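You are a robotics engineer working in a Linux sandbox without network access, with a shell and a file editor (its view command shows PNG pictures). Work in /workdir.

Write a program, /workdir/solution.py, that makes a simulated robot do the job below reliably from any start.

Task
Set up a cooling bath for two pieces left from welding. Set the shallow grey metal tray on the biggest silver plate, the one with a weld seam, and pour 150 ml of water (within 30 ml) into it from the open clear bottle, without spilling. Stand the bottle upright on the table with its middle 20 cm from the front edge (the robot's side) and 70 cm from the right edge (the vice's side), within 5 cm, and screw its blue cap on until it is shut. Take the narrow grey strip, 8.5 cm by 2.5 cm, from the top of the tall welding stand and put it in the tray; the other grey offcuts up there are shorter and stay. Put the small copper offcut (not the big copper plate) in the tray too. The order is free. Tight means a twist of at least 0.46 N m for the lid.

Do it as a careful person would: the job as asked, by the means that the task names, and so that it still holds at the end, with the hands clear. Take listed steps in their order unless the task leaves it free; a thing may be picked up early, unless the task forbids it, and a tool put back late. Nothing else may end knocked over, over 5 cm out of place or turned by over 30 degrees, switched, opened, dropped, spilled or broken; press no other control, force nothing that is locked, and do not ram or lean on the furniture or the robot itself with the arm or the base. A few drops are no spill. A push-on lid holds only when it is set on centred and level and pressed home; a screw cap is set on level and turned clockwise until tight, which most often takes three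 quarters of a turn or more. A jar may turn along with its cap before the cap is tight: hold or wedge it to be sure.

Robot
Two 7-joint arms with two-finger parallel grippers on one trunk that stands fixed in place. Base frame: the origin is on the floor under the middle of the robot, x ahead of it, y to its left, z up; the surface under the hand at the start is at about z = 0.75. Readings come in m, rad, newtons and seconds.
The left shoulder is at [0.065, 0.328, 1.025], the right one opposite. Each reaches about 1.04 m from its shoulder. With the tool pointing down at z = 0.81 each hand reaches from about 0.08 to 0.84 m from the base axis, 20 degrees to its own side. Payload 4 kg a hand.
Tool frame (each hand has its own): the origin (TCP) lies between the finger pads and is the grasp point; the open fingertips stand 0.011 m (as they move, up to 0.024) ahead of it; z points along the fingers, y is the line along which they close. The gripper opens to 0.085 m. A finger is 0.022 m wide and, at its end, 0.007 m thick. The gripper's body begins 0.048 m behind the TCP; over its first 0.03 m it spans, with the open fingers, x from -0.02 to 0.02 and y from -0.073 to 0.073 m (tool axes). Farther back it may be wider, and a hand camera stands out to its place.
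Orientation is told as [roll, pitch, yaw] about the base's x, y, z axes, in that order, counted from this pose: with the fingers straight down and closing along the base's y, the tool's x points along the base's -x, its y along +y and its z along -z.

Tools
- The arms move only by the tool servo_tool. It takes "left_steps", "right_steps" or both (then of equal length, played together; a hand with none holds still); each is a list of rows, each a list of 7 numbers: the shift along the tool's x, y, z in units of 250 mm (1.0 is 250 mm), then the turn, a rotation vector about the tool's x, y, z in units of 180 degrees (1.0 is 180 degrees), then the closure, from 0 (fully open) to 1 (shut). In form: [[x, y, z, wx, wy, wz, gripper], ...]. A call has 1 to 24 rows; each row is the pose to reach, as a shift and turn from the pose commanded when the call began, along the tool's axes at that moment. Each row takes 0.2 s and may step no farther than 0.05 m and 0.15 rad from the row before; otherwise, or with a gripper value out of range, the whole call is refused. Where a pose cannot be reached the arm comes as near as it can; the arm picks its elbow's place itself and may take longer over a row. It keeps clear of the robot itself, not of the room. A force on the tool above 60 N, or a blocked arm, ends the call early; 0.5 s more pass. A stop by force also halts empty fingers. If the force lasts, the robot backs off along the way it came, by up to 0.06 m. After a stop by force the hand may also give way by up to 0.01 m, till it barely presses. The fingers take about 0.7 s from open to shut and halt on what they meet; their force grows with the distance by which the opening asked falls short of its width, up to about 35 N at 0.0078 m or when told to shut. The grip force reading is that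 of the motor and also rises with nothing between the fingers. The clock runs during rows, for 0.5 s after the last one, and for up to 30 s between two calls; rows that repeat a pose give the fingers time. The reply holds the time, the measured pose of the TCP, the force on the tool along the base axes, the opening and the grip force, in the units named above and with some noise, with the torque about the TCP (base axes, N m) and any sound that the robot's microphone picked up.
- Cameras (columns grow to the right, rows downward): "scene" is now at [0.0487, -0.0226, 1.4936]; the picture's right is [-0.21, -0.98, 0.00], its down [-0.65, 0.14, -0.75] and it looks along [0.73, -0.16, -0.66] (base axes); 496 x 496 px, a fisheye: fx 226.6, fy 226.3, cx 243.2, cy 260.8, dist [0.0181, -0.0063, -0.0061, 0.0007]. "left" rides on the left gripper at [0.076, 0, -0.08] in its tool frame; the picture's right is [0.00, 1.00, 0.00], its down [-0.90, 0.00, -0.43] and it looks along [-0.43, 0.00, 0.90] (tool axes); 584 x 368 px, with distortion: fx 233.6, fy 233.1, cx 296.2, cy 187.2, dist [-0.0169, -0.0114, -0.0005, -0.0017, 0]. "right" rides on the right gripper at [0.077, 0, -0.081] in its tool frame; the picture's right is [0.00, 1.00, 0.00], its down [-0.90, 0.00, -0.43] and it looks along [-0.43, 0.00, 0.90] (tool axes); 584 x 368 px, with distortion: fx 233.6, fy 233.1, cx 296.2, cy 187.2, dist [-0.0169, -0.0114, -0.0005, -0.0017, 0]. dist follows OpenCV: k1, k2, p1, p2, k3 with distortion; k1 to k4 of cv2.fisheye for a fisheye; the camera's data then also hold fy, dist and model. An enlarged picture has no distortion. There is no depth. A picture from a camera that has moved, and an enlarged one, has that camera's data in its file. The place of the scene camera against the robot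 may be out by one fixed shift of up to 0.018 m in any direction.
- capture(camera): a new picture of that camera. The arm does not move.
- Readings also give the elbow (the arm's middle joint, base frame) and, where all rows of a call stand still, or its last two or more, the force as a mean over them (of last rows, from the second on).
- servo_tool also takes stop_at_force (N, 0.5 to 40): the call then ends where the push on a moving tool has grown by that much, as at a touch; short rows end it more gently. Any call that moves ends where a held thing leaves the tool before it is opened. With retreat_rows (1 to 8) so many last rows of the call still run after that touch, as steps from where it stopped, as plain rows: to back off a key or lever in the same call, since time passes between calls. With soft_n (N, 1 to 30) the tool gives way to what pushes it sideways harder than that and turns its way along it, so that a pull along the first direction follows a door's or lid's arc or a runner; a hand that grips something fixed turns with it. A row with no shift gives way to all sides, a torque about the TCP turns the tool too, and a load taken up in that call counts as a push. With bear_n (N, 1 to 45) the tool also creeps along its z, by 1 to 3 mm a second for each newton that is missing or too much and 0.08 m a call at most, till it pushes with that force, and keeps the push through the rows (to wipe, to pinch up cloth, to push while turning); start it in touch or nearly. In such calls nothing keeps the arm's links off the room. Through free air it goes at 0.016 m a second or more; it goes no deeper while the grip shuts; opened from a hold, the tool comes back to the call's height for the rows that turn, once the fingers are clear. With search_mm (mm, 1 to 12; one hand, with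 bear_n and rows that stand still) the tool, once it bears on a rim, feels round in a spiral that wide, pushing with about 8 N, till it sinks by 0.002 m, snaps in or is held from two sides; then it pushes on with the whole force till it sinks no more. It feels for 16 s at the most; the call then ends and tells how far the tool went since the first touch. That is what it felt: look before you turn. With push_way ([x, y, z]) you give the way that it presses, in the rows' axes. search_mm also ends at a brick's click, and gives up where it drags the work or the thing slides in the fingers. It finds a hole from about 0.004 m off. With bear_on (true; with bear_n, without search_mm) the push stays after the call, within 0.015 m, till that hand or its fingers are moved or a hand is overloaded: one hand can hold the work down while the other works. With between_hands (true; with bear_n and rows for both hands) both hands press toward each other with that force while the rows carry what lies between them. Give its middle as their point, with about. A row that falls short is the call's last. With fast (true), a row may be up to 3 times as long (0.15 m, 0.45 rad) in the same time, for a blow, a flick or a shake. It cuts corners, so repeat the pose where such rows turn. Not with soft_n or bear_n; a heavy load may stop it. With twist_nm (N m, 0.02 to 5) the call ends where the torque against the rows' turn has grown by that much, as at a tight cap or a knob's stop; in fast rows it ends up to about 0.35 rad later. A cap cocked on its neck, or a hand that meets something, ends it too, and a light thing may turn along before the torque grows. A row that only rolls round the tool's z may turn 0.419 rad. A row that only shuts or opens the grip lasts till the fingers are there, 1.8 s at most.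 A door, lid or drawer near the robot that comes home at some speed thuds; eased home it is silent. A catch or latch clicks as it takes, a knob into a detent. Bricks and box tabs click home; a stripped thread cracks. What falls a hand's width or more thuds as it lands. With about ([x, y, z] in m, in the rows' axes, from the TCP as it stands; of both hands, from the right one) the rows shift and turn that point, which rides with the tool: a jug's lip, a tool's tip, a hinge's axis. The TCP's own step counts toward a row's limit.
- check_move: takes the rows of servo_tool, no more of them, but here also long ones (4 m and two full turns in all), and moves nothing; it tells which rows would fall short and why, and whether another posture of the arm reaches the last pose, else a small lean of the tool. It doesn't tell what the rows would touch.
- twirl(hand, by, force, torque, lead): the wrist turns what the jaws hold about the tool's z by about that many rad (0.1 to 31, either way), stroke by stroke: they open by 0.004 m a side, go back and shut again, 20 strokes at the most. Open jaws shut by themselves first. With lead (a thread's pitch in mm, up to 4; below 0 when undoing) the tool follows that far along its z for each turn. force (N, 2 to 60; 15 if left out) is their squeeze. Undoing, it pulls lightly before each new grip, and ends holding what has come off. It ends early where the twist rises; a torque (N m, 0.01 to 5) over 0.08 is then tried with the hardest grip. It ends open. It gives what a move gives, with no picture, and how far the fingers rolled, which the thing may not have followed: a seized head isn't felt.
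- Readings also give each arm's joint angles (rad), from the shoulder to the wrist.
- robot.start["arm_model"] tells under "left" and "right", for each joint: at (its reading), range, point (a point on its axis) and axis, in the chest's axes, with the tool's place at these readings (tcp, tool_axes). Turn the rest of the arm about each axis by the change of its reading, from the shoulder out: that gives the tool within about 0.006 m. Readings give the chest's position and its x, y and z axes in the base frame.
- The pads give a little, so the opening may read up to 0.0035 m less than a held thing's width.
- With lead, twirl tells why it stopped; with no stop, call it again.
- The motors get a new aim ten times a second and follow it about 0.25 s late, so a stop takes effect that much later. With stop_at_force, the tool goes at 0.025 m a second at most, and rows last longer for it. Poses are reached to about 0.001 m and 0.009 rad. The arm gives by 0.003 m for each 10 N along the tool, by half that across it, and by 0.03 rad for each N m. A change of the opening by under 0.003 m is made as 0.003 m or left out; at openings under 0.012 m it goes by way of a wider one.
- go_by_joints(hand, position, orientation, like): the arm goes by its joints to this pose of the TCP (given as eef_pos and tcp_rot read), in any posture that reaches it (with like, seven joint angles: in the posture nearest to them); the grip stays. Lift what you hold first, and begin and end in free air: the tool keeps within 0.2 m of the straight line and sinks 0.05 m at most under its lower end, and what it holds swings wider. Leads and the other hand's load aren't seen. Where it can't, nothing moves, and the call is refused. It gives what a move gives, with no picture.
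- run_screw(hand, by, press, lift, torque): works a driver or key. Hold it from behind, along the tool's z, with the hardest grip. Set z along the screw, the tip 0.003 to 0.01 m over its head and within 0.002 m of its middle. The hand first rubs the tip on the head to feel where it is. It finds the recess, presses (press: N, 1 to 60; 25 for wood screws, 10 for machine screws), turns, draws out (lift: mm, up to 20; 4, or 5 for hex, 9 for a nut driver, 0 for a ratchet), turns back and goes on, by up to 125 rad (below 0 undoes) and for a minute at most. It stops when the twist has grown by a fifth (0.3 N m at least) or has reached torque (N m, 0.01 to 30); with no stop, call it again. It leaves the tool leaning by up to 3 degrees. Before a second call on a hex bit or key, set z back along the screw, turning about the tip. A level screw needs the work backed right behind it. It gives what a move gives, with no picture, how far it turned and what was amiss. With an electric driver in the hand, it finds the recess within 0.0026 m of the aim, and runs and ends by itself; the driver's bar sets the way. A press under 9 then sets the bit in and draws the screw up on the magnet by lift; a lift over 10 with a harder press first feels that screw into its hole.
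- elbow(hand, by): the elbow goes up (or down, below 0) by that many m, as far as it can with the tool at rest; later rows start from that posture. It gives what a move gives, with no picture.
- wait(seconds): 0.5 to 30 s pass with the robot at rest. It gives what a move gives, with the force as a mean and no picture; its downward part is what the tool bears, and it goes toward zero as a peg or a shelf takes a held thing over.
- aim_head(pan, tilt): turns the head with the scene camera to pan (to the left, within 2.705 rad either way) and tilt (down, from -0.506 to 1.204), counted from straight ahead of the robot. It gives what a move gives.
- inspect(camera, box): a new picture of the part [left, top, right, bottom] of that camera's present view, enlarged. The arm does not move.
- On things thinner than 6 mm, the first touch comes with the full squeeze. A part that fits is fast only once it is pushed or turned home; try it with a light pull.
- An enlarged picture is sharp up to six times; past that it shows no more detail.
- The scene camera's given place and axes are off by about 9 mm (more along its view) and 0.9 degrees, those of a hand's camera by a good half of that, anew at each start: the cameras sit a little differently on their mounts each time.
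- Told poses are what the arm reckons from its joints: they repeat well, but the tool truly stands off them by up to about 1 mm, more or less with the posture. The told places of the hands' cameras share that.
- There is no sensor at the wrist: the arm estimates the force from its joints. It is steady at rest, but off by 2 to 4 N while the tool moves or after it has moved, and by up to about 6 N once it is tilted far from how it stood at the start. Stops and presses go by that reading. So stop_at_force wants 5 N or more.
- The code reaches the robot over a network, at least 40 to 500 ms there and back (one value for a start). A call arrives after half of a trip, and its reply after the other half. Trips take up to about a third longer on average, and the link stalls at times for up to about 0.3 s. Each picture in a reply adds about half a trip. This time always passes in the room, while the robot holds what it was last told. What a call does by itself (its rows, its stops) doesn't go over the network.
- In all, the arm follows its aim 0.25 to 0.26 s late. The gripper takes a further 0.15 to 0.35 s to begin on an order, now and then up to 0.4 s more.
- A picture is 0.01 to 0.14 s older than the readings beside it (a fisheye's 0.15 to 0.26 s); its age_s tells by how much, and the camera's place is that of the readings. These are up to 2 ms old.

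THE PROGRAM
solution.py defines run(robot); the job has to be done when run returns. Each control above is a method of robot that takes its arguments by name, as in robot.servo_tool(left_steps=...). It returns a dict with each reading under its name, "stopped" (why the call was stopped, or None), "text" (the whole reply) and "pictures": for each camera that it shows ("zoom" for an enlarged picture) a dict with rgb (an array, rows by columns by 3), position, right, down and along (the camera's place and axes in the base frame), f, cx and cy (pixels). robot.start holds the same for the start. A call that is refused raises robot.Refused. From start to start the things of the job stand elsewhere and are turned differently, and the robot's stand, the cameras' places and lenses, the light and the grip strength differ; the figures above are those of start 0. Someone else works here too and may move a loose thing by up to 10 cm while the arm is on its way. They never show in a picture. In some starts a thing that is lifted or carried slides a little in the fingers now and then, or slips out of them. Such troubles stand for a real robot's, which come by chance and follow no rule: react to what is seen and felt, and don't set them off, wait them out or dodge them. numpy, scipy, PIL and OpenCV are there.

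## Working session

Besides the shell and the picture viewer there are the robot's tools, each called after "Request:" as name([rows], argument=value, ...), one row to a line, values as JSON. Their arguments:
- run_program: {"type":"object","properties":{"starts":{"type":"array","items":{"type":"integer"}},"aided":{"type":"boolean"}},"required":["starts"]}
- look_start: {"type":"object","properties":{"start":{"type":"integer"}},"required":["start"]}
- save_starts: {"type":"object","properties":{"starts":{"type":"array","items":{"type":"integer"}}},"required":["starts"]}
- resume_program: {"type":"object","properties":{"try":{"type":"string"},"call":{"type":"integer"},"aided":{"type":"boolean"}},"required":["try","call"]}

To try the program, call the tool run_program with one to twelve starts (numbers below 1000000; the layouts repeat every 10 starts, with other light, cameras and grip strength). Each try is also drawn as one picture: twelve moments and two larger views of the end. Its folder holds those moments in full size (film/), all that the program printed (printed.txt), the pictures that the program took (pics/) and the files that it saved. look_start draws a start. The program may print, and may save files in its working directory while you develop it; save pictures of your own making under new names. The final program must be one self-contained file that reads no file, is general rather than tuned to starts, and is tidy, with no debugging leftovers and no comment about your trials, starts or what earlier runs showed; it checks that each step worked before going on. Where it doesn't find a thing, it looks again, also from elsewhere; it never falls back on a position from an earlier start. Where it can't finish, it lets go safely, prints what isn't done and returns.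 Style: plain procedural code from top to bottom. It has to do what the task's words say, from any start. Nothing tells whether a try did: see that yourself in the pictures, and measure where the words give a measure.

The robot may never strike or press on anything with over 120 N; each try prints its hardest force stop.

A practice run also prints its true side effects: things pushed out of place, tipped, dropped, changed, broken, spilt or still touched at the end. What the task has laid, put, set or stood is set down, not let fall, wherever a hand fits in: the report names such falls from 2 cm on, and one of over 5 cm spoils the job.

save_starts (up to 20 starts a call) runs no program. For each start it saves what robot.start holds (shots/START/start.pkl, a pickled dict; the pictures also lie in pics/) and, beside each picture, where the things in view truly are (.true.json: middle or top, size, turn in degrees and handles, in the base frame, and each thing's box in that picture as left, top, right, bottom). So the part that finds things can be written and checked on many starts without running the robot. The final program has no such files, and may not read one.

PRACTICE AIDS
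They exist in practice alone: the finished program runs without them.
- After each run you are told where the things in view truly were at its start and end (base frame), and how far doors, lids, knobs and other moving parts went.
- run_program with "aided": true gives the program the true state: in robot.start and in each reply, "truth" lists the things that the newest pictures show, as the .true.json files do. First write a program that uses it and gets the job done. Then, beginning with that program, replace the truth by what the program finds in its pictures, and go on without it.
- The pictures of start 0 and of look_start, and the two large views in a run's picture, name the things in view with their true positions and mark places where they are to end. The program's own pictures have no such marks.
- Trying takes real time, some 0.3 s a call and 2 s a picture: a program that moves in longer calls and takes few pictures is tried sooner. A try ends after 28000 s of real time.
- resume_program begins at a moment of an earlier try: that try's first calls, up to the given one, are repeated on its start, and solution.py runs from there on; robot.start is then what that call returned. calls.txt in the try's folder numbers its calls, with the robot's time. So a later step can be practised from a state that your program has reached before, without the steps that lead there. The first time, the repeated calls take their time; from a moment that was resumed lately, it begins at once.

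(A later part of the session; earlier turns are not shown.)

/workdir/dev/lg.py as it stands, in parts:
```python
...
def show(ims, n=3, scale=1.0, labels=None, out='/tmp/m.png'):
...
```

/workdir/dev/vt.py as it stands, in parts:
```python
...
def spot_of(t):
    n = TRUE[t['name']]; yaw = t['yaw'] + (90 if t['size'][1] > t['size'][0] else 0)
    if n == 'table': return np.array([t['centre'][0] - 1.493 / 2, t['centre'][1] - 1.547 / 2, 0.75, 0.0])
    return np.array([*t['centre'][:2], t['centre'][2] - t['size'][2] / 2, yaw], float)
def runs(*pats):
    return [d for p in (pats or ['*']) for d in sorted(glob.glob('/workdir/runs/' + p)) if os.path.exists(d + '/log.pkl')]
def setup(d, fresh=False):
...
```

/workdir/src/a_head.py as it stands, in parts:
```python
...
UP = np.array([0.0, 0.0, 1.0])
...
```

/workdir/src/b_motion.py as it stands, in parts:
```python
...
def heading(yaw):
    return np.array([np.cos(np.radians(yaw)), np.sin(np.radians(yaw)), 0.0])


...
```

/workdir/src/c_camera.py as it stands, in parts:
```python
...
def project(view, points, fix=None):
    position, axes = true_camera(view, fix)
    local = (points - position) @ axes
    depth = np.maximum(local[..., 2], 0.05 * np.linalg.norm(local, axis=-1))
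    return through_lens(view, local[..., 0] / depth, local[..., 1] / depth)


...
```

```bash
cd /workdir; cat src/e_steps.py
```

```text
# ---------------------------------------------------------------- the steps of the job

def survey():
    """Looks over the table with every camera, calibrates them and finds the things."""
    views = [as_view(camera, state['robot'].start['pictures'][camera]) for camera in HANDS]
    unfold_arms()
    call('aim_head', pan=0.0, tilt=0.95)
    views += [look('scene'), look('left'), look('right')] + overview()
    tours = {'left': [(0.36, 0.18, 1.08, -20, 20), (0.42, 0.08, 1.05, -110, 15), (0.33, 0.15, 1.05, 50, 5)],
             'right': [(0.42, -0.55, 1.06, -50, 25), (0.50, -0.20, 1.05, 10, 20), (0.38, -0.12, 1.05, 110, 15)]}
    for hand in HANDS:
        for way in tours[hand]:
            glide(hand, np.array(way, float))
            views.append(look(hand))
        glide(hand, PARK[hand])
    calibrate(views)
    world['table'] = find_table(views)
    for name in ('bottle', 'tray', 'plate', 'cap', 'copper'):
        spot = find(name, views)
        if spot is not None:
            world[name] = spot
    for name in ('bottle', 'tray', 'plate', 'cap', 'copper'):
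        if name not in world:
            search(name)


def overview():
    """Enlarged views of the table's near half from the head."""
    return [zoom('scene', np.array([0.45, y, TABLE]), 0.3) for y in (-0.3, 0.14)]


def search(name):
    """Finds a thing anew: from the head, and then with the hands from other sides."""
    views = overview()
    for hand, way in (('right', (0.45, -0.22, 1.06, 10, 20)), ('left', (0.40, 0.12, 1.06, -40, 20)),
                      ('right', (0.36, -0.15, 1.06, 110, 15)), ('left', (0.36, 0.10, 1.06, -120, 15))):
        if len(state['load'][hand]) == 0:
            travel(hand, np.array(way, float))
            views.append(look(hand))
            park(hand)
            spot = find(name, views)
            if spot is not None:
                world[name] = spot
                return
    raise RuntimeError('the %s is not to be seen' % name)


def check_from_head(name):
    """Looks whether a thing has been moved, takes its new spot if so, and tells whether it has."""
    spot = find(name, [zoom('scene', world[name] + [0, 0, 0.1 * (name == 'bottle'), 0], 0.2)], near=world[name])
    moved = spot is not None and apart(spot, world[name]) > 0.012
    if moved:
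        world[name] = spot
    return moved


def yaws_for(hand, yaw, period=180):
    """The headings within the wrist's range that equal yaw but for multiples of the period."""
    options = wrap(yaw, period, MIDDLE_YAW[hand]) + period * np.arange(-2, 3)
    return [float(option) for option in options if abs(option - MIDDLE_YAW[hand]) < 170]


def pinch_way(point, yaw, lean, width):
    """The way at which the lowest corner of the fingertips is at the point."""
    axes = tool_axes(np.array([0, 0, 0, yaw, lean], float))
    return np.r_[point - axes[:, 2] * tip_reach(width) + axes[:, 0] * 0.011 * (lean > 0), yaw, lean]


def viewpoint(way):
    """A way above a grip from which the hand camera sees past the fingers."""
    return way + np.r_[0.075 * UP - 0.02 * heading(way[3]), 0, 0]


def approach_gap(hand, way, width, ignore):
    """The clearance on the way down to a grip."""
    top = raised(viewpoint(way), max(OVER_ALL - viewpoint(way)[2], 0))
    column = np.vstack([top, spaced([top, viewpoint(way), raised(way, 0.02), way], 0.02, 10)])
    return clearance(hand, column, hand_balls(width), ignore).min()


def take_hold(hand, name):
    """Notes that the hand now carries the thing."""
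    position, axes = pose(hand)
    state['load'][hand] = in_tool_frame(thing_balls(name, world[name]), position, axes)


def let_go(hand, width):
    set_grip(hand, width)
    state['load'][hand] = np.zeros((0, 4))


def carry(hand, goal, levels, width, ignore, step=0.02):
    """Takes the hand with its load to the goal. Tells whether the load is still in it."""
    balls = np.vstack([hand_balls(width), state['load'][hand]])
    for _ in range(3):
        ways = plan_route(hand, present_way(hand), goal, levels, balls, ignore)[0]
        if ways is None:
            break
        glide(hand, *ways, step=step, turn=5.0, ease=3)
        if opening(hand) < width - max(0.3 * width, 0.0012):
            return False
        if np.linalg.norm(pose(hand)[0] - goal[:3]) < 0.01:
            return True
    raise RuntimeError('the %s hand has no free way with its load' % hand)


def find_strip_on_stand():
    """Looks at the stand's top from several sides until the strip is found."""
    (front, _), sides, _ = KEEP_OUT['stand']
    middle = on_table(front + 0.12, np.mean(sides)) + (STAND_TOP - TABLE) * UP
    views = []
    for shift, yaw, lean in (((-0.16, 0.0), 0, 42), ((-0.15, -0.11), 20, 38), ((-0.15, 0.06), -25, 38)):
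        travel('left', np.r_[middle[:2] + shift, STAND_TOP + 0.125, yaw, lean])
        views.append(zoom('left', middle, 0.12))
        spot = find('strip', views, near=np.r_[middle, 0]) if len(views) > 1 else None
        if spot is not None:
            world['strip'] = spot
            return
    search('strip')


def on_stand(spot):
    return bool(spot[2] > TABLE + 0.1)


def piece_grips(name, misses):
    """The ways to pinch a flat piece by its long edges, best first, as (hand, way)."""
    spot, width = world[name], SIZE[name][1]
    ignore = (name, 'plate', 'arm', 'stand') if on_stand(spot) else (name, 'plate', 'arm')
    back = (0.018, 0.026, 0.008)[misses % 3] if on_stand(spot) else (0.0, 0.014, -0.014)[misses % 3]
    options = []
    for hand in HANDS:
        for yaw in yaws_for(hand, spot[3]):
            for lean in (0, 10, 20, 30, 40):
                way = pinch_way(spot[:3] - back * heading(yaw), yaw, lean, width)
                gap = approach_gap(hand, way, width + 0.012, ignore)
                drop, merit = drop_way(hand, name, way) if gap > 0 else (None, 0)
                if drop is not None:
                    options.append((merit + min(gap, 0.03) - 0.0003 * lean, hand, way))
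    return [option[1:] for option in sorted(options, key=lambda option: -option[0])]


def drop_way(hand, name, grip):
    """The best way to lay a piece that was taken at the way grip on the tray's floor, and its merit."""
    tray, other = world['tray'], 'copper' if name == 'strip' else 'strip'
    taken = thing_balls(other, world[other])[:, :3] if other in world else np.zeros((1, 3))
    best, best_merit = None, -np.inf
    for side, reach in ((90, 0.022), (270, 0.022), (0, 0.028), (180, 0.028)):
        bed = np.r_[tray[:3] + reach * heading(tray[3] + side) + TRAY_WALL * UP, tray[3] + side + 90]
        overlaps = np.linalg.norm(thing_balls(name, bed)[:, None, :3] - taken, axis=-1).min() < 0.034
        for yaw in yaws_for(hand, bed[3]):
            turn = Rotation.from_euler('z', yaw - grip[3], degrees=True)
            way = np.r_[bed[:3] + turn.apply(grip[:3] - world[name][:3]), yaw, grip[4]]
            gap = approach_gap(hand, way, SIZE[name][1] + 0.012, ('tray', 'strip', 'copper', 'plate', 'arm'))
            merit = min(gap, 0.02) - 0.00005 * abs(yaw - grip[3]) - overlaps
            if gap > 0 and merit > best_merit:
                best, best_merit = way, merit
    return best, best_merit


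def in_tray(name):
    """Whether the piece was last seen lying on the tray's floor."""
    offset = world[name][:3] - world['tray'][:3]
    return (abs(offset @ heading(world['tray'][3])) < 0.065 and abs(offset @ heading(world['tray'][3] + 90)) < 0.055
            and abs(offset[2]) < 0.015)


def look_closely(hand, name):
    """Looks at a thing below the hand. Tells whether it lies about where it was thought to."""
    before = world[name]
    spot = find(name, [look(hand), zoom(hand, before, SIZE[name][0] / 2 + 0.025)], near=before)
    if spot is None:
        travel(hand, raised(present_way(hand), 0.12), ignore=(name,))
        spot = find(name, [look(hand)], near=before)
    if spot is None:
        park(hand)
        find_strip_on_stand() if on_stand(before) else search(name)
        return False
    world[name] = spot
    return apart(spot, before) < 0.012 and (name == 'cap' or abs(wrap(spot[3] - before[3], 180)) < 10)


def other_hand(hand):
    return 'left' if hand == 'right' else 'right'


def fetch_piece(name):
    """Puts the strip or the copper offcut into the tray."""
    width = SIZE[name][1]
    misses = 0
    for _ in range(10):
        if in_tray(name):
            return
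        check_from_head('bottle')
        check_from_head('tray')
        grips = piece_grips(name, misses)
        if not grips:
            move_bottle_aside()
            continue
        hand, way = grips[0]
        park(other_hand(hand))
        set_grip(hand, width + (0.008 if on_stand(world[name]) else 0.012))
        travel(hand, viewpoint(way), ignore=(name, 'plate'))
        if not look_closely(hand, name):
            continue
        grips = [g for h, g in piece_grips(name, misses) if h == hand and abs(g[3] - way[3]) < 15 and g[4] == way[4]]
        if not grips:
            continue
        way = grips[0]
        glide(hand, raised(way, 0.035))
        glide(hand, raised(way, 0.005), step=0.005, stop_at_force=10)
        above = touch_down(hand, way)
        if above is not None and above < 0.0025:
            glide(hand, raised(present_way(hand), 0.0006))
            set_grip(hand, 0)
        if not width - 0.004 < opening(hand) < width + 0.003:
            misses += 1
            set_grip(hand, width + 0.012)
            glide(hand, raised(present_way(hand), 0.04), viewpoint(way), step=0.02)
            continue
        take_hold(hand, name)
        if lay_in_tray(hand, name, present_way(hand)):
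            look_closely(hand, name)
        else:
            find_dropped(hand, name)
    raise RuntimeError('it could not be gripped')


def find_dropped(hand, name):
    """Looks for a thing that has just slipped out of the hand."""
    let_go(hand, SIZE[name][1] + 0.012)
    park(hand)
    find_strip_on_stand() if on_stand(world[name]) else search(name)


def lay_in_tray(hand, name, grip):
    """Carries a piece that the hand has just gripped to the tray and sets it down. Tells whether it got there."""
    width = SIZE[name][1]
    glide(hand, raised(grip, 0.05), step=0.01, ease=2)
    if on_stand(world[name]) and opening(hand) > width / 2:
        edge = on_table(KEEP_OUT['stand'][0][0] - 0.11, KEEP_OUT['stand'][1][0] - 0.03)
        glide(hand, np.r_[edge[:2], grip[2] + 0.05, grip[3:]], step=0.02, ease=3)
    for _ in range(4):
        if opening(hand) < width / 2:
            return False
        check_from_head('bottle')
        drop = drop_way(hand, name, grip)[0]
        if drop is None:
            break
        if not carry(hand, raised(drop, 0.05), [TABLE + 0.08, OVER_ALL], width, (name, 'plate')):
            return False
        before = world['tray']
        seen = find('tray', [look(hand), zoom('scene', before, 0.2)], near=before)
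        world['tray'] = before if seen is None else seen
        if apart(world['tray'], before) < 0.006 and abs(wrap(world['tray'][3] - before[3], 180)) < 8:
            glide(hand, raised(drop, 0.014), step=0.01)
            touch_down(hand, drop)
            if opening(hand) < width / 2:
                return False
            let_go(hand, width + 0.010)
            turn = Rotation.from_euler('z', drop[3] - grip[3], degrees=True)
            world[name] = np.r_[drop[:3] - turn.apply(grip[:3] - world[name][:3]), drop[3]]
            glide(hand, raised(drop, 0.04), viewpoint(drop), step=0.02)
            return True
    raise RuntimeError('there is no room to lay it in the tray')


def wall_way(tray, wall, yaw):
    """The way that pinches the middle of a tray's wall; wall is its heading from the tray's long side."""
    reach = SIZE['tray'][1 if wall % 180 else 0] / 2 - TRAY_WALL / 2
    return pinch_way(tray[:3] + reach * heading(tray[3] + wall) + 0.009 * UP, yaw, 0, TRAY_WALL)


def tray_moves(hand, bed):
    """Ways to take the tray by a wall and set it on the bed, best first, as (wall, grip, set-down way)."""
    tray, ignore, options = world['tray'], ('tray', 'plate', 'strip', 'copper', 'arm'), []
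    for wall in (90, 270, 0, 180):
        for yaw in yaws_for(hand, tray[3] + wall + 90):
            grip = wall_way(tray, wall, yaw)
            gap = approach_gap(hand, grip, 0.025, ignore)
            load = in_tool_frame(thing_balls('tray', tray), grip[:3], tool_axes(grip))
            for end_yaw in yaws_for(hand, bed[3] + wall + 90):
                end = wall_way(np.r_[bed[:3], tray[3] + end_yaw - yaw], wall, end_yaw)
                end_gap = min(approach_gap(hand, end, 0.02, ignore),
                              clearance(hand, end, load, ignore + ('tools', 'back'))[0])
                if min(gap, end_gap) > 0:
                    merit = (min(gap, 0.03) + min(end_gap, 0.03) - 0.0001 * abs(end_yaw - yaw)
                             - 0.015 * (wall % 180 == 0))
                    options.append((merit, wall, grip, end, load))
    ranked = []
    for merit, wall, grip, end, load in sorted(options, key=lambda option: -option[0])[:4]:
        cost = plan_route(hand, raised(grip, 0.035), raised(end, 0.03), [TABLE, OVER_ALL],
                          np.vstack([hand_balls(TRAY_WALL), load]), ignore)[1]
        if np.isfinite(cost):
            ranked.append((cost - 20 * merit, wall, grip, end))
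    return [option[1:] for option in sorted(ranked, key=lambda option: option[0])]


def plate_top():
    return world['plate'] + [0, 0, SIZE['plate'][2], 0]


def tray_on_plate():
    return apart(world['tray'], world['plate']) < 0.02


def move_tray():
    """Sets the tray, with what lies in it, on the welded plate."""
    for _ in range(10):
        if tray_on_plate():
            return
        check_from_head('bottle')
        check_from_head('plate')
        hand, bed = 'right', plate_top()
        moves = tray_moves(hand, bed)
        if not moves and apart(world['tray'], SHOULDER['right']) > 0.66:
            hand, bed = 'left', np.r_[on_table(0.17, 1.04), world['tray'][3]]
            moves = tray_moves(hand, bed)
        if not moves:
            move_bottle_aside()
            continue
        wall, grip, end = moves[0]
        park(other_hand(hand))
        set_grip(hand, 0.025)
        travel(hand, viewpoint(grip), ignore=('tray',))
        before = world['tray']
        if not look_closely(hand, 'tray'):
            continue
        turned = wrap(world['tray'][3] - before[3], 180)
        world['tray'][3] = before[3] + turned
        grip = wall_way(world['tray'], wall, grip[3] + turned)
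        glide(hand, raised(grip, 0.03))
        if glide(hand, grip, step=0.005, stop_at_force=8) or not 0.001 < set_grip(hand, 0) < 0.007:
            set_grip(hand, 0.025)
            glide(hand, raised(present_way(hand), 0.04), viewpoint(grip), step=0.02)
            continue
        take_hold(hand, 'tray')
        set_tray_down(hand, wall, grip, end, bed)
        let_go(hand, 0.02)
        glide(hand, raised(present_way(hand), 0.04), viewpoint(present_way(hand)), step=0.02)
        look_closely(hand, 'tray')
        for name in ('strip', 'copper'):
            world[name][:3] = world['tray'][:3] + TRAY_WALL * UP
    raise RuntimeError('the tray is not on the plate')


def set_tray_down(hand, wall, grip, end, bed):
    """Carries the gripped tray low over the table and sets it on the bed, unless it is lost on the way."""
    ignore, width = ('tray', 'plate', 'strip', 'copper'), opening(hand)
    offset = world['tray'][3] - grip[3]
    glide(hand, raised(grip, 0.035), step=0.01, ease=2)
    held = opening(hand) > width - 0.0012
    for _ in range(3):
        check_from_head('bottle')
        held = held and carry(hand, raised(end, 0.03), [TABLE, OVER_ALL], width, ignore, step=0.015)
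        if not held:
            break
        glide(hand, raised(end, 0.012), step=0.01)
        touch_down(hand, end, slack=0.01)
        break
    here = present_way(hand)
    reach = SIZE['tray'][1 if wall % 180 else 0] / 2 - TRAY_WALL / 2
    world['tray'] = np.r_[(here[:3] - reach * heading(here[3] + offset + wall))[:2], bed[2] if held else TABLE, here[3] + offset]


def bottle_way(place, yaw):
    """The way at which the left hand, coming from the side, has a bottle that stands at the place."""
    return np.r_[place[:3] + state['grip height'] * UP - 0.002 * heading(yaw), yaw, GRIP_LEAN]


def drawn_back(way, by):
    return way - np.r_[by * heading(way[3]), 0, 0]


def side_heading(place):
    """The heading from which the left hand best gets at a bottle that stands at the place."""
    best, best_merit = None, -np.inf
    for yaw in range(-145, -40, 5):
        way = bottle_way(place, yaw)
        back = drawn_back(way, 0.075)
        gap = clearance('left', spaced([raised(back, 0.2), back, way], 0.02, 10), hand_balls(FULL_OPENING), ('bottle', 'arm')).min()
        merit = min(gap, 0.04) - 0.0002 * abs(yaw + 95)
        if gap > 0 and merit > best_merit:
            best, best_merit = float(yaw), merit
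    return best


def turn_sideways():
    """Turns the left hand level, high over the table, with its elbow up."""
    if present_way('left')[4] < 60:
        travel('left', np.array([0.42, -0.02, 1.10, -44.0, 0.0]))
        glide('left', np.array([0.50, -0.10, 1.08, -44.0, GRIP_LEAN]))
        lift_elbow('left')
        glide('left', np.array([0.42, -0.12, 1.08, -90.0, GRIP_LEAN]))
        lift_elbow('left')


def turn_downward():
    """Turns the left hand back from level and parks it."""
    travel('left', np.array([0.42, -0.12, 1.08, -90.0, GRIP_LEAN]))
    glide('left', np.array([0.50, -0.10, 1.08, -44.0, GRIP_LEAN]), np.array([0.42, -0.02, 1.10, -44.0, 0.0]))
    lift_elbow('left')
    park('left')


def take_bottle():
    """Grips the standing bottle from the side with the left hand."""
    park('right')
    set_grip('left', FULL_OPENING)
    state['grip height'] = GRIP_HEIGHT
    turn_sideways()
    for _ in range(8):
        check_from_head('bottle')
        yaw = side_heading(world['bottle'])
        if yaw is None:
            break
        way = bottle_way(world['bottle'], yaw)
        travel('left', raised(drawn_back(way, 0.085), 0.07))
        spot = find('bottle', [look('left'), zoom('left', world['bottle'] + [0, 0, RING_HEIGHT, 0], 0.035)], near=world['bottle'])
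        if spot is None:
            travel('left', raised(present_way('left'), 0.15))
            search('bottle')
            continue
        moved, world['bottle'] = apart(spot, world['bottle']), spot
        if moved > 0.012:
            continue
        way = bottle_way(spot, yaw)
        glide('left', drawn_back(way, 0.06), step=0.02)
        if check_from_head('bottle'):
            continue
        glide('left', drawn_back(way, 0.04), step=0.01)
        glide('left', way, step=0.004)
        if 0.072 < set_grip('left', 0) < 0.083:
            take_hold('left', 'bottle')
            return
        set_grip('left', FULL_OPENING)
        glide('left', drawn_back(way, 0.085), step=0.01)
    raise RuntimeError('the bottle could not be gripped')


def check_bottle_in_hand():
    """Looks how the upright bottle sits in the left hand. Tells how far it has slid since the last look."""
    foot = bottle_in_hand(look('left'))
    if foot is None:
        raise RuntimeError('the bottle slipped out of the hand')
    position, axes = pose('left')
    slid = position[2] - foot[2] - state['grip height']
    state['grip height'] += slid
    state['load']['left'] = in_tool_frame(thing_balls('bottle', foot), position, axes)
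    return slid


def move_bottle(place, yaw):
    """Carries the upright bottle, low over the table, to above the place."""
    for _ in range(12):
        here, goal = present_way('left'), raised(bottle_way(place, yaw), CARRY_GAP)
        if goal[2] - here[2] > 0.004:
            glide('left', raised(here, goal[2] - here[2]), step=0.006, ease=2)
        elif apart(here, goal) > 0.004 or abs(here[3] - yaw) > 2:
            carry('left', goal, [TABLE, goal[2] + 0.035], 0.077, ('bottle', 'plate'), step=0.012)
        else:
            return
        check_bottle_in_hand()
    raise RuntimeError('the bottle could not be carried')


def stand_bottle(place):
    """Stands the bottle that the left hand has at the place, and keeps hold of it."""
    yaw = side_heading(place)
    move_bottle(place, yaw)
    touch_down('left', bottle_way(place, yaw), slack=0.015)
    world['bottle'] = np.r_[pose('left')[0][:2] + 0.002 * heading(yaw)[:2], TABLE, 0]


def leave_bottle():
    let_go('left', FULL_OPENING)
    glide('left', drawn_back(present_way('left'), 0.075), step=0.008, ease=2)
    glide('left', raised(present_way('left'), 0.21))


def room_at(place):
    """The level gap between a bottle standing at the place and the nearest other thing or table edge."""
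    gaps = [(place[:3] - on_table(0, 0)) @ heading(world['table'][3])]
    for middle, yaw, half_length, half_width, _, _ in obstacles(('bottle',)):
        offset = place[:2] - middle
        gaps.append(np.hypot(max(abs(offset @ heading(yaw)[:2]) - half_length, 0),
                             max(abs(offset @ heading(yaw + 90)[:2]) - half_width, 0)))
    return min(gaps) - BOTTLE_RADIUS


def free_place(goal, room):
    """The place nearest to the goal where the left hand can stand the bottle with that much room round it."""
    places = level_sheet(goal, (0.16, 0.3), 0.01).reshape(-1, 3)
    for place in sorted(places, key=lambda place: apart(place, goal)):
        if room(place) and side_heading(place) is not None:
            return place
    raise RuntimeError('there is no room for the bottle')


def move_bottle_aside():
    """Stands the bottle away from everything else, to make room for the hands."""
    before = world['bottle']
    take_bottle()
    stand_bottle(free_place(on_table(0.12, 0.80), lambda place: room_at(place) > 0.075 and apart(place, before) > 0.06))
    leave_bottle()
    turn_downward()


def tipped(way, side, tilt, nod=0.0):
    """The tool pose that tips the bottle about the TCP, to the hand's left (side 1) or right (-1)."""
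    turn = Rotation.from_rotvec(np.radians(-side * tilt) * heading(way[3]))
    foot = (state['grip height'] + 0.003) * np.cos(np.radians(tilt)) + BOTTLE_RADIUS * abs(np.sin(np.radians(tilt)))
    height = max(TABLE + 0.028 + foot, TABLE + 0.11)
    return np.r_[way[:2], height], turn.as_matrix() @ tool_axes(way + [0, 0, 0, 0, nod])


def tip_bottle(way, side, start, end, rate):
    """Tips the bottle from one tilt to another by rate degrees a row."""
    tilts = spaced([[0, 0, 0, start, 0], [0, 0, 0, end, 0]], 1, rate, ease=2)[:, 3]
    stopped = follow('left', [tipped(way, side, tilt) for tilt in tilts])
    if stopped:
        raise RuntimeError('tipping the bottle was stopped: ' + stopped)


def pouring_way():
    """Where the left hand holds the bottle so that its mouth comes over the tray, and the side it tips to."""
    best, best_merit = None, -np.inf
    for yaw in range(-130, -35, 5):
        reach = BOTTLE_HEIGHT - state['grip height'] + 0.025
        way = bottle_way(world['tray'][:3] - reach * heading(yaw + 90), yaw)
        way[2] = tipped(way, 1, 0)[0][2]
        balls = np.vstack([hand_balls(0.08), state['load']['left']])
        gap = clearance('left', way, balls, ('bottle', 'plate', 'arm'))[0]
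        merit = min(gap, 0.03) - 0.0002 * abs(yaw + 80)
        if gap > 0 and merit > best_merit:
            best, best_merit = way, merit
    if best is None:
        raise RuntimeError('there is no room to pour')
    return best, 1


def pour():
    move_bottle(world['bottle'], present_way('left')[3])
    way, side = pouring_way()
    move_bottle(np.r_[way[:2], TABLE], way[3])
    way, side = pouring_way()
    glide('left', way, step=0.01)
    lift_elbow('left')
    pour_measured(way, side)


def cap_grips():
    """The ways to pinch the cap with the right hand, best first."""
    options = []
    for yaw in range(-90, 151, 15):
        way = pinch_way(world['cap'][:3] + 0.003 * UP, yaw, 0, SIZE['cap'][0])
        gap = approach_gap('right', way, 0.055, ('cap', 'plate'))
        if gap > 0:
            options.append((min(gap, 0.025) - 0.0001 * abs(yaw - 30), way))
    return [way for _, way in sorted(options, key=lambda option: -option[0])]


def screw_cap_on():
    """Fetches the cap with the right hand and screws it on while the left hand holds the bottle."""
    width = SIZE['cap'][0]
    for _ in range(8):
        grips = cap_grips()
        if not grips:
            raise RuntimeError('the cap cannot be reached')
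        way = grips[0]
        set_grip('right', 0.055)
        travel('right', viewpoint(way), ignore=('cap',))
        if not look_closely('right', 'cap'):
            continue
        way = pinch_way(world['cap'][:3] + 0.003 * UP, way[3], 0, width)
        glide('right', raised(way, 0.025))
        if glide('right', way, step=0.005, stop_at_force=8) or not width - 0.004 < set_grip('right', 0) < width + 0.002:
            set_grip('right', 0.055)
            glide('right', raised(present_way('right'), 0.04), viewpoint(way), step=0.02)
            continue
        take_hold('right', 'cap')
        glide('right', raised(way, 0.03), step=0.01, ease=2)
        if opening('right') > width / 2 and seat_cap():
            break
        let_go('right', 0.055)
        park('right')
        search('cap')
    else:
        raise RuntimeError('the cap is not on the bottle')
    for _ in range(3):
        reply = call('twirl', hand='right', by=12, force=25, torque=CAP_TORQUE, lead=3)
        if 'torque' in (reply['stopped'] or ''):
            break
    let_go('right', 0.06)
    glide('right', raised(present_way('right'), 0.06), step=0.02)
    world['cap'] = world['bottle'] + [0, 0, BOTTLE_HEIGHT, 0]


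def seat_cap():
    """Sets the cap that the right hand holds on the bottle's neck. Tells whether it is still held."""
    width = SIZE['cap'][0]
    lip = world['bottle'][:3] + BOTTLE_HEIGHT * UP
    rings = []
    for yaw in (90.0, -10.0):
        way = np.r_[lip + 0.06 * UP - 0.035 * heading(yaw), yaw, 0]
        if not carry('right', way, [way[2]], width, ('cap',)):
            return False
        rings.append(zoom('right', lip, 0.05))
    ring = find_ring(rings, lip)
    way = np.r_[ring + 0.055 * UP, -10.0, 0]
    glide('right', way, step=0.01)
    held = cap_in_hand(zoom('right', way[:3] - 0.02 * UP, 0.03))
    way[:3] = ring + (BOTTLE_HEIGHT - RING_HEIGHT - 0.009) * UP - held
    glide('right', raised(way, 0.014), step=0.01)
    above = touch_down('right', way)
    print('cap touch', above)
    call('servo_tool', right_steps=[[0, 0, 0, 0, 0, 0, 1.0]] * 4, bear_n=6)
    call('servo_tool', right_steps=[[0, 0, 0, 0, 0, 0.04 * (i + 1), 1.0] for i in range(6)], bear_n=6, twist_nm=CAP_TORQUE)
    return True


def run(robot):
    state.update({'robot': robot, 'now': dict(robot.start), 'closure': {'left': 0.0, 'right': 0.0}, 'plain view': {},
                  'load': {hand: np.zeros((0, 4)) for hand in HANDS},
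                  'mount fix': {camera: np.zeros(6) for camera in (*HANDS, 'scene')}})
    world.clear()
    survey()
    find_strip_on_stand()
    fetch_piece('strip')
    fetch_piece('copper')
    move_tray()
    take_bottle()
    pour()
    goal = on_table(*BOTTLE_FROM_CORNER)
    check_from_head('cap')
    stand_bottle(free_place(goal, lambda place: room_at(place) > 0.02 and apart(place, world['cap']) > 0.115))
    screw_cap_on()
    park('right')
    if apart(world['bottle'], goal) > 0.02:
        stand_bottle(free_place(goal, lambda place: room_at(place) > 0.006))
    leave_bottle()
```

```bash
cd /workdir; cat dev/shim.py dev/truthfind.py dev/lg.py dev/vt.py dev/vfind.py dev/build.sh dev/ev.sh; cat dev/fake.py
```

```text
# ======== development only
import pickle, builtins
OUT = open('log.txt', 'w')
def print(*a): builtins.print(*a, file=OUT, flush=True)
TRUE = {'sample tray': 'tray', 'welded sample plate': 'plate', 'water bottle': 'bottle', 'run-off strip': 'strip', 'copper offcut': 'copper', 'lid': 'cap', 'welding table': 'table'}
LOG = {'truth': {}, 'views': [], 'finds': []}
def spot_of(t):
    n = TRUE[t['name']]; yaw = t['yaw'] + (90 if t['size'][1] > t['size'][0] else 0)
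    if n == 'table': return np.array([t['centre'][0] - 1.493 / 2, t['centre'][1] - 1.547 / 2, 0.75, 0.0])
    return np.array([*t['centre'][:2], t['centre'][2] - t['size'][2] / 2, yaw], float)
def note_truth(reply):
    for t in reply.get('truth', []):
        if t['name'] in TRUE:
            n = TRUE[t['name']]; old = LOG['truth'].get(n)
            if old and (np.abs(np.array(old['centre']) - t['centre']).max() > 0.002 or abs(old['tilt'] - t['tilt']) > 1): print('   truth', state['now'].get('clock'), n, t['centre'], t['yaw'], t['tilt'])
            LOG['truth'][n] = t
_call = call
def call(tool, **a):
    r = _call(tool, **a); note_truth(r); LOG['n'] = LOG.get('n', 0) + 1
    if 'clock' in r:
        h = a.get('hand') or ('left' if 'left_steps' in a else 'right')
        ex = [l for l in r['text'].split('\n') if not l.startswith(('left', 'right', 'chest', 'head', 'clock', 'stopped'))]
        print(LOG['n'], r['clock'], tool[:5], h[0], len(a.get(h + '_steps', [])), np.round(present_way(h), 4).tolist()[:3], np.round(present_way(h)[3:], 1), 'w', r[h + '_grip_width'], 'Fz', r[h + '_force'][2], 'q', np.round(r[h + '_joint angles'], 1).tolist(), 'ez', r[h + '_elbow'][2], (r['stopped'] or '')[:75], ex or '')
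    return r
_as_view = as_view
def as_view(camera, picture):
    v = _as_view(camera, picture); v['truth'] = dict(LOG['truth']); v['id'] = len(LOG['views']); v['call'] = LOG.get('n', 0)
    v['tool'] = {h: pose(h) for h in HANDS}; v['width'] = {h: opening(h) for h in HANDS}
    LOG['views'].append(v); return v
def traced(name):
    f = globals()[name]
    def g(*a, **k):
        print('>>', name, [x for x in a if isinstance(x, (str, int, float))]); return f(*a, **k)
    globals()[name] = g
for _n in ('survey', 'search', 'find_strip_on_stand', 'fetch_piece', 'lay_in_tray', 'move_tray', 'set_tray_down', 'take_bottle', 'pour', 'stand_bottle', 'screw_cap_on', 'seat_cap', 'leave_bottle', 'move_bottle_aside'):
    if _n in globals(): traced(_n)
_run = run
def run(robot):
    state['now'] = {}; note_truth(robot.start)
    try: _run(robot)
    except Exception as e:
        import traceback; print(traceback.format_exc()); builtins.print('CRASH', repr(e))
    finally:
        for v in LOG['views']: v['rgb'] = cv2.imencode('.png', v['rgb'])[1]
        LOG['fix'] = state['mount fix']
        pickle.dump(LOG, open('log.pkl', 'wb'))
def calibrate(views): pass
def find_table(views): return spot_of(LOG['truth']['table'])
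def find(name, views, near=None):
    t = LOG['truth'].get(name)
    LOG['finds'].append(dict(name=name, views=[v['id'] for v in views], near=None if near is None else np.array(near), world={k: v.copy() for k, v in world.items()}, truth=t))
    return None if t is None else spot_of(t)
def find_ring(views, near):
    LOG['finds'].append(dict(name='ring', views=[v['id'] for v in views], near=near, truth=LOG['truth']['bottle']))
    return spot_of(LOG['truth']['bottle'])[:3] + RING_HEIGHT * UP
def cap_in_hand(view):
    LOG['finds'].append(dict(name='held cap', views=[view['id']], truth=LOG['truth']['cap']))
    return spot_of(LOG['truth']['cap'])[:3] - pose('right')[0]
def level_views(way, side):
    vs = []
    for a, b in ((0, 0), (0, 20), (20, -20)):
        if a != b: tip_bottle(way, side, a, b, 2.5)
        call('wait', seconds=2)
        p, R = pose('left')
        if b == 0: vs.append(look('left'))
        vs.append(zoom('left', p + R @ [0.005, 0, 0], 0.05))
    tip_bottle(way, side, -20, 0, 2.5)
    LOG['finds'].append(dict(name='level', views=[v['id'] for v in vs], truth=LOG['truth']['bottle'], grip=state['grip height']))
def pour_measured(way, side):
    level_views(way, side)
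    for end in (86.5, 90.0):
        tip_bottle(way, side, 0, 55, 3.0)
        tip_bottle(way, side, 55, end, 0.6)
        call('wait', seconds=7); v = look('left')
        LOG['finds'].append(dict(name='tilted', views=[v['id']], truth=LOG['truth']['bottle'], end=end))
        tip_bottle(way, side, end, 0, 3.0); check_bottle_in_hand()
        level_views(way, side)
def bottle_in_hand(view):
    LOG['finds'].append(dict(name='held bottle', views=[view['id']], truth=LOG['truth']['bottle']))
    return np.array(LOG['truth']['bottle']['centre']) - 0.109 * UP
import pickle, sys, numpy as np, cv2, glob
from PIL import Image, ImageDraw
def load(run):
    d = glob.glob('/workdir/runs/%03d_*' % run)[0] if isinstance(run, int) else run
    L = pickle.load(open(d + '/log.pkl', 'rb'))
    for v in L['views']: v['rgb'] = cv2.imdecode(v['rgb'], cv2.IMREAD_UNCHANGED)
    L['dir'] = d
    return L
def show(ims, n=3, scale=1.0, labels=None, out='/tmp/m.png'):
    ims = [Image.fromarray(np.clip(i, 0, 255).astype(np.uint8)).convert('RGB') for i in ims]
    ims = [im.resize((int(im.width * scale), int(im.height * scale)), Image.LANCZOS) for im in ims]
    w = max(i.width for i in ims); h = max(i.height for i in ims)
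    M = Image.new('RGB', (w * n, h * ((len(ims) + n - 1) // n))); d = ImageDraw.Draw(M)
    for i, im in enumerate(ims):
        M.paste(im, ((i % n) * w, (i // n) * h))
        if labels: d.text(((i % n) * w + 3, (i // n) * h + 3), str(labels[i]), fill=(255, 255, 0))
    M.save(out)
def program(*parts):
    g = {}
    for p in parts or sorted(glob.glob('/workdir/src/*.py')): exec(compile(open(p).read(), p, 'exec'), g)
    return g
import sys, glob, time; sys.path.insert(0, '/workdir/dev')
from lg import *
import os
g = program(*['/workdir/src/' + f for f in sorted(os.listdir('/workdir/src')) if f.endswith('.py')])
globals().update({k: v for k, v in g.items() if k not in ('load', 'show', 'run')})
TRUE = {'sample tray': 'tray', 'welded sample plate': 'plate', 'water bottle': 'bottle', 'run-off strip': 'strip', 'copper offcut': 'copper', 'lid': 'cap', 'welding table': 'table'}
def spot_of(t):
    n = TRUE[t['name']]; yaw = t['yaw'] + (90 if t['size'][1] > t['size'][0] else 0)
    if n == 'table': return np.array([t['centre'][0] - 1.493 / 2, t['centre'][1] - 1.547 / 2, 0.75, 0.0])
    return np.array([*t['centre'][:2], t['centre'][2] - t['size'][2] / 2, yaw], float)
def runs(*pats):
    return [d for p in (pats or ['*']) for d in sorted(glob.glob('/workdir/runs/' + p)) if os.path.exists(d + '/log.pkl')]
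def setup(d, fresh=False):
    L = load(d); world.clear(); state['mount fix'] = {c: np.zeros(6) for c in ('left', 'right', 'scene')}
    f = d + '/fix.pkl'
    if os.path.exists(f) and not fresh: state['mount fix'], L['holes'] = pickle.load(open(f, 'rb'))
    else:
        L['holes'] = calibrate(L['views'][:13]); pickle.dump((state['mount fix'], L['holes']), open(f, 'wb'))
    world['table'] = spot_of(L['views'][0]['truth']['table'])
    return L
import sys; sys.path.insert(0,'/workdir/dev')
from vt import *
np.set_printoptions(linewidth=220,suppress=True,precision=2)
names=sys.argv[1].split(',')
def job(d):
    L=setup(d); out=[]
    for i,f in enumerate(L['finds']):
        if f['name'] not in names or 'world' not in f: continue
        V=[L['views'][k] for k in f['views']]; world.clear(); world.update(f['world'])
        tt=V[-1]['truth'][f['name']]; tr=spot_of(tt); t=time.time()
        if tt['tilt']>5 and tt['tilt']<175: continue
        s=find(f['name'],V,f['near']); D=state['dbg']
        if f['name'] in ('cap','bottle'):
            good=max([x[1] for x in D if apart(x[0],tr)<.008],default=0); bad=max([x[1] for x in D if apart(x[0],tr)>=.008],default=0)
        else:
            good=max([x[4] for x in D if apart(x,tr)<.008],default=0); bad=max([x[4] for x in D if apart(x,tr)>=.02],default=0)
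        e=np.full(4,np.nan) if s is None else np.r_[(s-tr)[:3]*1000,wrap(s[3]-tr[3],180)*(f['name'] not in ('cap','bottle'))]
        kind=f['name']+':'+('all' if f['near'] is None else ''.join(v['camera'][0].replace('l','h').replace('r','h') for v in V)+('^' if tr[2]>1 else '+' if tr[2]>.7515 else ''))
        out.append((kind,d[-7:],i,good,bad,e,time.time()-t))
    return out
from multiprocessing import Pool
with Pool(2) as p: R=sum(p.map(job,runs(*sys.argv[2:]),1),[])
for kind in sorted({r[0] for r in R}):
    S=[r for r in R if r[0]==kind]; E=np.array([r[5] for r in S]); e=np.hypot(E[:,0],E[:,1])
    print('%-12s n%3d good min %.2f med %.2f | bad max %.2f med %.2f | err med %.1f max %.1f bias %s yaw max %.1f | %.1fs'%(kind,len(S),min(r[3] for r in S),np.median([r[3] for r in S]),max(r[4] for r in S),np.median([r[4] for r in S]),np.nanmedian(e),np.nanmax(e),np.nanmedian(E[:,:2],0).round(1),np.nanmax(abs(E[:,3])),np.mean([r[6] for r in S])))
    for r in [r for r,x in zip(S,e) if not x<(6 if kind.endswith(':s') else 3) or r[3]<r[4]+.05][:5]: print('      ',r[1],r[2],'%.2f %.2f'%r[3:5],r[5].round(1))
#!/bin/sh
cd /workdir
case "$1" in
 truth) cat src/a_head.py src/b_motion.py src/c_camera.py src/e_steps.py dev/truthfind.py dev/shim.py > solution.py;;
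 log) cat src/*.py dev/shim.py > solution.py;;
 final) cat src/*.py > solution.py;;
esac
python -m py_compile solution.py
#!/bin/sh
# condensed log: $1 folder, $2 first line pattern, $3 lines
grep -n -A$3 -m1 "$2" $1/log.txt | sed -e 's/ q \[[^]]*\]//' -e 's/^[0-9]*[-:]//' -e 's/ ez [0-9.]*//' -e 's/stopped in row \([0-9]*\) ([a-z ]*)/STOP\1/' -e 's/the force on the tool changed.*/force/' | cut -c1-130
"""Kinematic stand-in for the robot: tests planning and control flow with true places."""
import sys, json, pickle, time, traceback, numpy as np
sys.path.insert(0, '/workdir/dev')
from scipy.spatial.transform import Rotation as Rot
from lg import program
NAMES = {'sample tray': 'tray', 'welded sample plate': 'plate', 'water bottle': 'bottle', 'run-off strip': 'strip', 'copper offcut': 'copper', 'lid': 'cap', 'welding table': 'table'}
def layout(n):
    T = {}
    for c in ('scene', 'left', 'right'):
        for t in json.load(open('/workdir/shots/%d/pics/000_%s.true.json' % (n, c)))['things']:
            if t['name'] in NAMES:
                T[NAMES[t['name']]] = np.array([*t['centre'][:2], t['centre'][2] - t['size'][2] / 2, t['yaw'] + (90 if t['size'][1] > t['size'][0] else 0)], float)
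    T['table'] = np.array([T['table'][0] - 1.493 / 2, T['table'][1] - 1.547 / 2, .75, 0])
    T.setdefault('cap', T['table'] + [.22, .58, 0, 0]); T.setdefault('strip', T['table'] + [.422, 1.197, .41, 0])
    return T
class Fake:
    class Refused(Exception): pass
    def __init__(s, g, n, T, verbose):
        s.g, s.T, s.v = g, T, verbose; s.start = pickle.load(open('/workdir/shots/%d/start.pkl' % n, 'rb')); s.t = 0; s.n = 0
        s.P = {h: np.array(s.start[h + '_eef_pos']) for h in g['HANDS']}
        s.R = {h: Rot.from_euler('xyz', s.start[h + '_tcp_rot']).as_matrix() @ g['FINGERS_DOWN'] for h in g['HANDS']}
        s.w = {h: .085 for h in g['HANDS']}; s.held = {h: None for h in g['HANDS']}; s.notes = []
    def reply(s, stopped=None):
        r = {'stopped': stopped, 'text': '', 'clock': s.t, 'pictures': {}}; s.n += 1
        for h in s.P:
            r[h + '_eef_pos'] = s.P[h].copy(); r[h + '_tcp_rot'] = Rot.from_matrix(s.R[h] @ s.g['FINGERS_DOWN']).as_euler('xyz'); r[h + '_grip_width'] = s.w[h]
            r[h + '_force'] = [0, 0, 0]
            a = s.R[h]; way = np.r_[s.P[h], np.degrees(np.arctan2(a[0, 1], -a[1, 1])), np.degrees(np.arctan2(a[2, 0], -a[2, 2]))]
            r[h + '_elbow'] = s.g['arm_joints'](h, way[None])[0][0]
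        return r
    def floor(s, p, skip=()):
        z = 1.16 if p[2] > 1.15 and p[0] > s.T['table'][0] + .35 and 1.17 < p[1] - s.T['table'][1] < 1.345 else .75
        for n, top in (('plate', .006), ('tray', .003)):
            if n in skip: continue
            o = p[:3] - s.T[n][:3]; L, W, _ = s.g['SIZE'][n]
            if abs(o @ s.g['heading'](s.T[n][3])) < L / 2 and abs(o @ s.g['heading'](s.T[n][3] + 90)) < W / 2: z = max(z, s.T[n][2] + top)
        return z
    def yaw(s, h): return np.degrees(np.arctan2(s.R[h][0, 1], -s.R[h][1, 1]))
    def ride(s, h):
        for n, (o, y) in (s.held[h] or {}).items():
            s.T[n] = np.r_[s.P[h] + s.R[h] @ o, s.yaw(h) + y]
    def servo_tool(s, left_steps=None, right_steps=None, stop_at_force=None, **k):
        for h, rows in (('left', left_steps), ('right', right_steps)):
            if rows is None: continue
            assert 1 <= len(rows) <= 24
            P0, R0 = s.P[h].copy(), s.R[h].copy(); s.t += .7
            for r in rows:
                P, R = P0 + R0 @ np.array(r[:3]) * .25, R0 @ Rot.from_rotvec(np.array(r[3:6]) * np.pi).as_matrix()
                assert np.linalg.norm(P - s.P[h]) <= .05 and Rot.from_matrix(R.T @ s.R[h]).magnitude() <= .15, 'row too long'
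                s.P[h], s.R[h] = P, R; s.t += .2; s.ride(h); s.grip(h, .085 * (1 - r[6]))
                tip = P + R[:, 2] * s.g['tip_reach'](s.w[h]) - .011 * abs(R[2, 0]) * np.array([0, 0, 1])
                sink = s.floor(tip + [0, 0, .02], ('tray',) if 'tray' in (s.held[h] or {}) else ()) - tip[2]
                if s.held[h]:
                    n = next(iter(s.held[h]))
                    if abs(R[2, 1]) < .1:
                        f = s.floor(s.T[n][:3] + [0, 0, .02], (n,))
                        if n == 'cap' and s.g['apart'](s.T['cap'], s.T['bottle']) < .01: f = .75 + .209
                        sink = max(sink, f - s.T[n][2])
                if sink > 1e-4:
                    s.P[h] = s.P[h] + [0, 0, sink]; s.ride(h)
                    if not stop_at_force and sink > .001 and 'bear_n' not in k: s.notes.append('crash %s' % np.round(P, 3))
                    return s.reply('force')
        return s.reply()
    def grip(s, h, w):
        if s.held[h] and w > s.w[h] + .002:
            for n in s.held[h]:
                if n != 'cap' and abs(s.T[n][2] - s.floor(s.T[n][:3] + [0, 0, .01], (n, 'tray') if n in ('tray', 'bottle') else ())) > .008: s.notes.append('dropped ' + n)
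            s.held[h] = None
        if s.held[h]: return
        if w < s.w[h]:
            for n, width, near, dz in (('strip', .026, .035, .02), ('copper', .026, .02, .02), ('cap', .0373, .01, .025), ('tray', .003, .085, .034), ('bottle', .078, .01, .095)):
                if w < width <= s.w[h] and s.g['apart'](s.P[h], s.T[n]) < near + .012 * (n in ('strip', 'copper')) and abs(s.P[h][2] - s.T[n][2] - dz) < .012:
                    names = [n] + [m for m in ('strip', 'copper') if n == 'tray' and s.g['apart'](s.T[m], s.T['tray']) < .06] + ['cap'] * bool(n == 'bottle' and s.T['cap'][2] > .9)
                    s.held[h] = {m: (s.R[h].T @ (s.T[m][:3] - s.P[h]), s.T[m][3] - s.yaw(h)) for m in names}; w = width; break
        s.w[h] = w
    def go_by_joints(s, hand, position, orientation, like=None):
        s.P[hand] = np.array(position); s.R[hand] = Rot.from_euler('xyz', orientation).as_matrix() @ s.g['FINGERS_DOWN']; s.t += 9; return s.reply()
    def capture(s, camera):
        return {'pictures': {camera: s.start['pictures'][camera]}}
    def inspect(s, camera, box):
        p = dict(s.start['pictures'][camera]); p.pop('dist'); return {'pictures': {'zoom': p}}
    def twirl(s, **k):
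        s.held['left']['cap'] = (s.R['left'].T @ (s.T['cap'][:3] - s.P['left']), 0); s.held['right'] = None; s.w['right'] = .055; s.t += 30; r = s.reply('the twist at the wrist rose to the torque asked for'); r['fingers rolled'] = 3.9; return r
    def wait(s, seconds): s.t += seconds; return s.reply()
    def aim_head(s, **k): return s.reply()
    def elbow(s, **k): return s.reply()
def trial(n, move=None, verbose=False):
    g = program(*['/workdir/src/' + f for f in ('a_head.py', 'b_motion.py', 'c_camera.py', 'e_steps.py')]); T = layout(n)
    if move: move(T)
    robot = Fake(g, n, T, verbose); said = []
    g.update(calibrate=lambda v: None, find_table=lambda v: T['table'].copy(), find=lambda name, views, near=None, **k: T[name].copy(),
             find_ring=lambda v, near: T['bottle'][:3] + [0, 0, .198], cap_in_hand=lambda v: T['cap'][:3] - robot.P['right'],
             bottle_in_hand=lambda v: T['bottle'][:3].copy(), pour_measured=lambda *a: None, print=lambda *a: said.append(' '.join(map(str, a))))
    exec(open('/workdir/dev/fake_extra.py').read(), g, dict(g=g, T=T, robot=robot))
    steps = []
    for name in ('move_bottle_aside', 'set_tray_down', 'lay_in_tray', 'search', 'stand_bottle'):
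        if name in g:
            def wrapper(*a, f=g[name], name=name, **k):
                steps.append(name[:8] + ''.join(' ' + x[0] for x in a if isinstance(x, str))); return f(*a, **k)
            g[name] = wrapper
    t = time.time(); err = ''
    try: g['run'](robot)
    except Exception as e:
        tb = traceback.extract_tb(sys.exc_info()[2]); err = repr(e) + ' ' + '>'.join('%s:%d' % (f.name, f.lineno) for f in tb[2:] if f.name != 'wrapper')
    ap = g['apart']; goal = T['table'] + [.2, .7, 0, 0]
    ok = ap(T['tray'], T['plate']) < .02 and ap(T['strip'], T['tray']) < .04 and ap(T['copper'], T['tray']) < .04 and ap(T['strip'], T['copper']) > .03 and ap(T['bottle'], goal) < .035 and ap(T['cap'], T['bottle']) < .005
    return ok and not err and not robot.notes, '%d calls %d s cpu %.0f %s %s %s %s' % (robot.n, robot.t, time.time() - t, steps, robot.notes, err, [x for x in said if 'cap touch' not in x])
def shifter(seed):
    def move(T):
        r = np.random.default_rng(seed); g = program('/workdir/src/a_head.py', '/workdir/src/b_motion.py')
        name = ['tray', 'bottle', 'copper', 'cap', 'plate'][seed % 5]; rad = dict(tray=.1, bottle=.04, copper=.033, cap=.02, plate=.095)
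        for _ in range(200):
            a = r.uniform(0, 360); p = T[name] + np.r_[g['heading'](a) * r.uniform(.05, .1), r.uniform(-20, 20)]; c = p - T['table']
            if all(g['apart'](p, T[m]) > rad[m] + rad[name] for m in rad if m != name) and c[0] > rad[name] and not (c[0] > .32 - rad[name] and c[1] < .545 + rad[name]) and c[0] < .57 - rad[name] and not (c[0] > .345 - rad[name] and c[1] > 1.165 - rad[name]) and c[1] < 1.28 - rad[name]:
                T[name] = p; break
    return move
def job(a):
    n, seed = a; ok, text = trial(n, None if seed is None else shifter(seed)); return a, ok, text
if __name__ == '__main__':
    from multiprocessing import Pool
    jobs = [(n, None) for n in range(10)] if len(sys.argv) < 2 else [(s // 5 % 10, s) for s in range(int(sys.argv[1]), int(sys.argv[2]))]
    bad = 0
    with Pool(2) as p:
        for a, ok, text in p.imap(job, jobs):
            bad += not ok
            if not ok or len(jobs) <= 10: print(a, ['tray', 'bottle', 'copper', 'cap', 'plate'][a[1] % 5] if a[1] is not None else '', ok, text, flush=True)
    print('bad', bad, 'of', len(jobs))
```

View /workdir/start0/pics/000_scene.png

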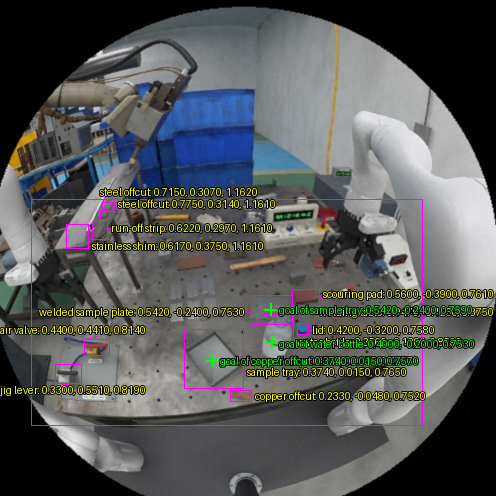

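```bash
cd /workdir; export OMP_NUM_THREADS=1; cat > /tmp/t1.py <<'E'
import sys; sys.path.insert(0,'/workdir/dev')
from vt import *
ims=[];lab=[]
for d in runs('010_start11','010_start14','010_start17'):
    L=setup(d); seen=set()
    for i,f in enumerate(L['finds']):
        if f['name']!='tray' or f['near'] is None: continue
        V=[L['views'][k] for k in f['views']]
        kind=''.join(v['camera'][0] for v in V)+str(f['world']['tray'][2]>.753)
        if kind in seen or len(seen)>=3: continue
        seen.add(kind); v=V[-1] if len(V)==1 else V[0]
        tr=spot_of(v['truth']['tray'])
        im=v['rgb'].copy()
        for dz,ins,col in ((.03,0,(255,0,0)),(.003,.003,(0,255,0))):
            c=np.array([tr[:3]+dz*UP+a*(.08-ins)*heading(tr[3])+b*(.065-ins)*heading(tr[3]+90) for a,b in ((1,1),(1,-1),(-1,-1),(-1,1))])
            for p in project(v,c): cv2.circle(im,tuple(int(x) for x in p),2,col,-1)
        ims.append(im); lab.append(d[-2:]+kind)
show(ims,3,.75,lab)
E
python /tmp/t1.py
```

```text
(no output)
```

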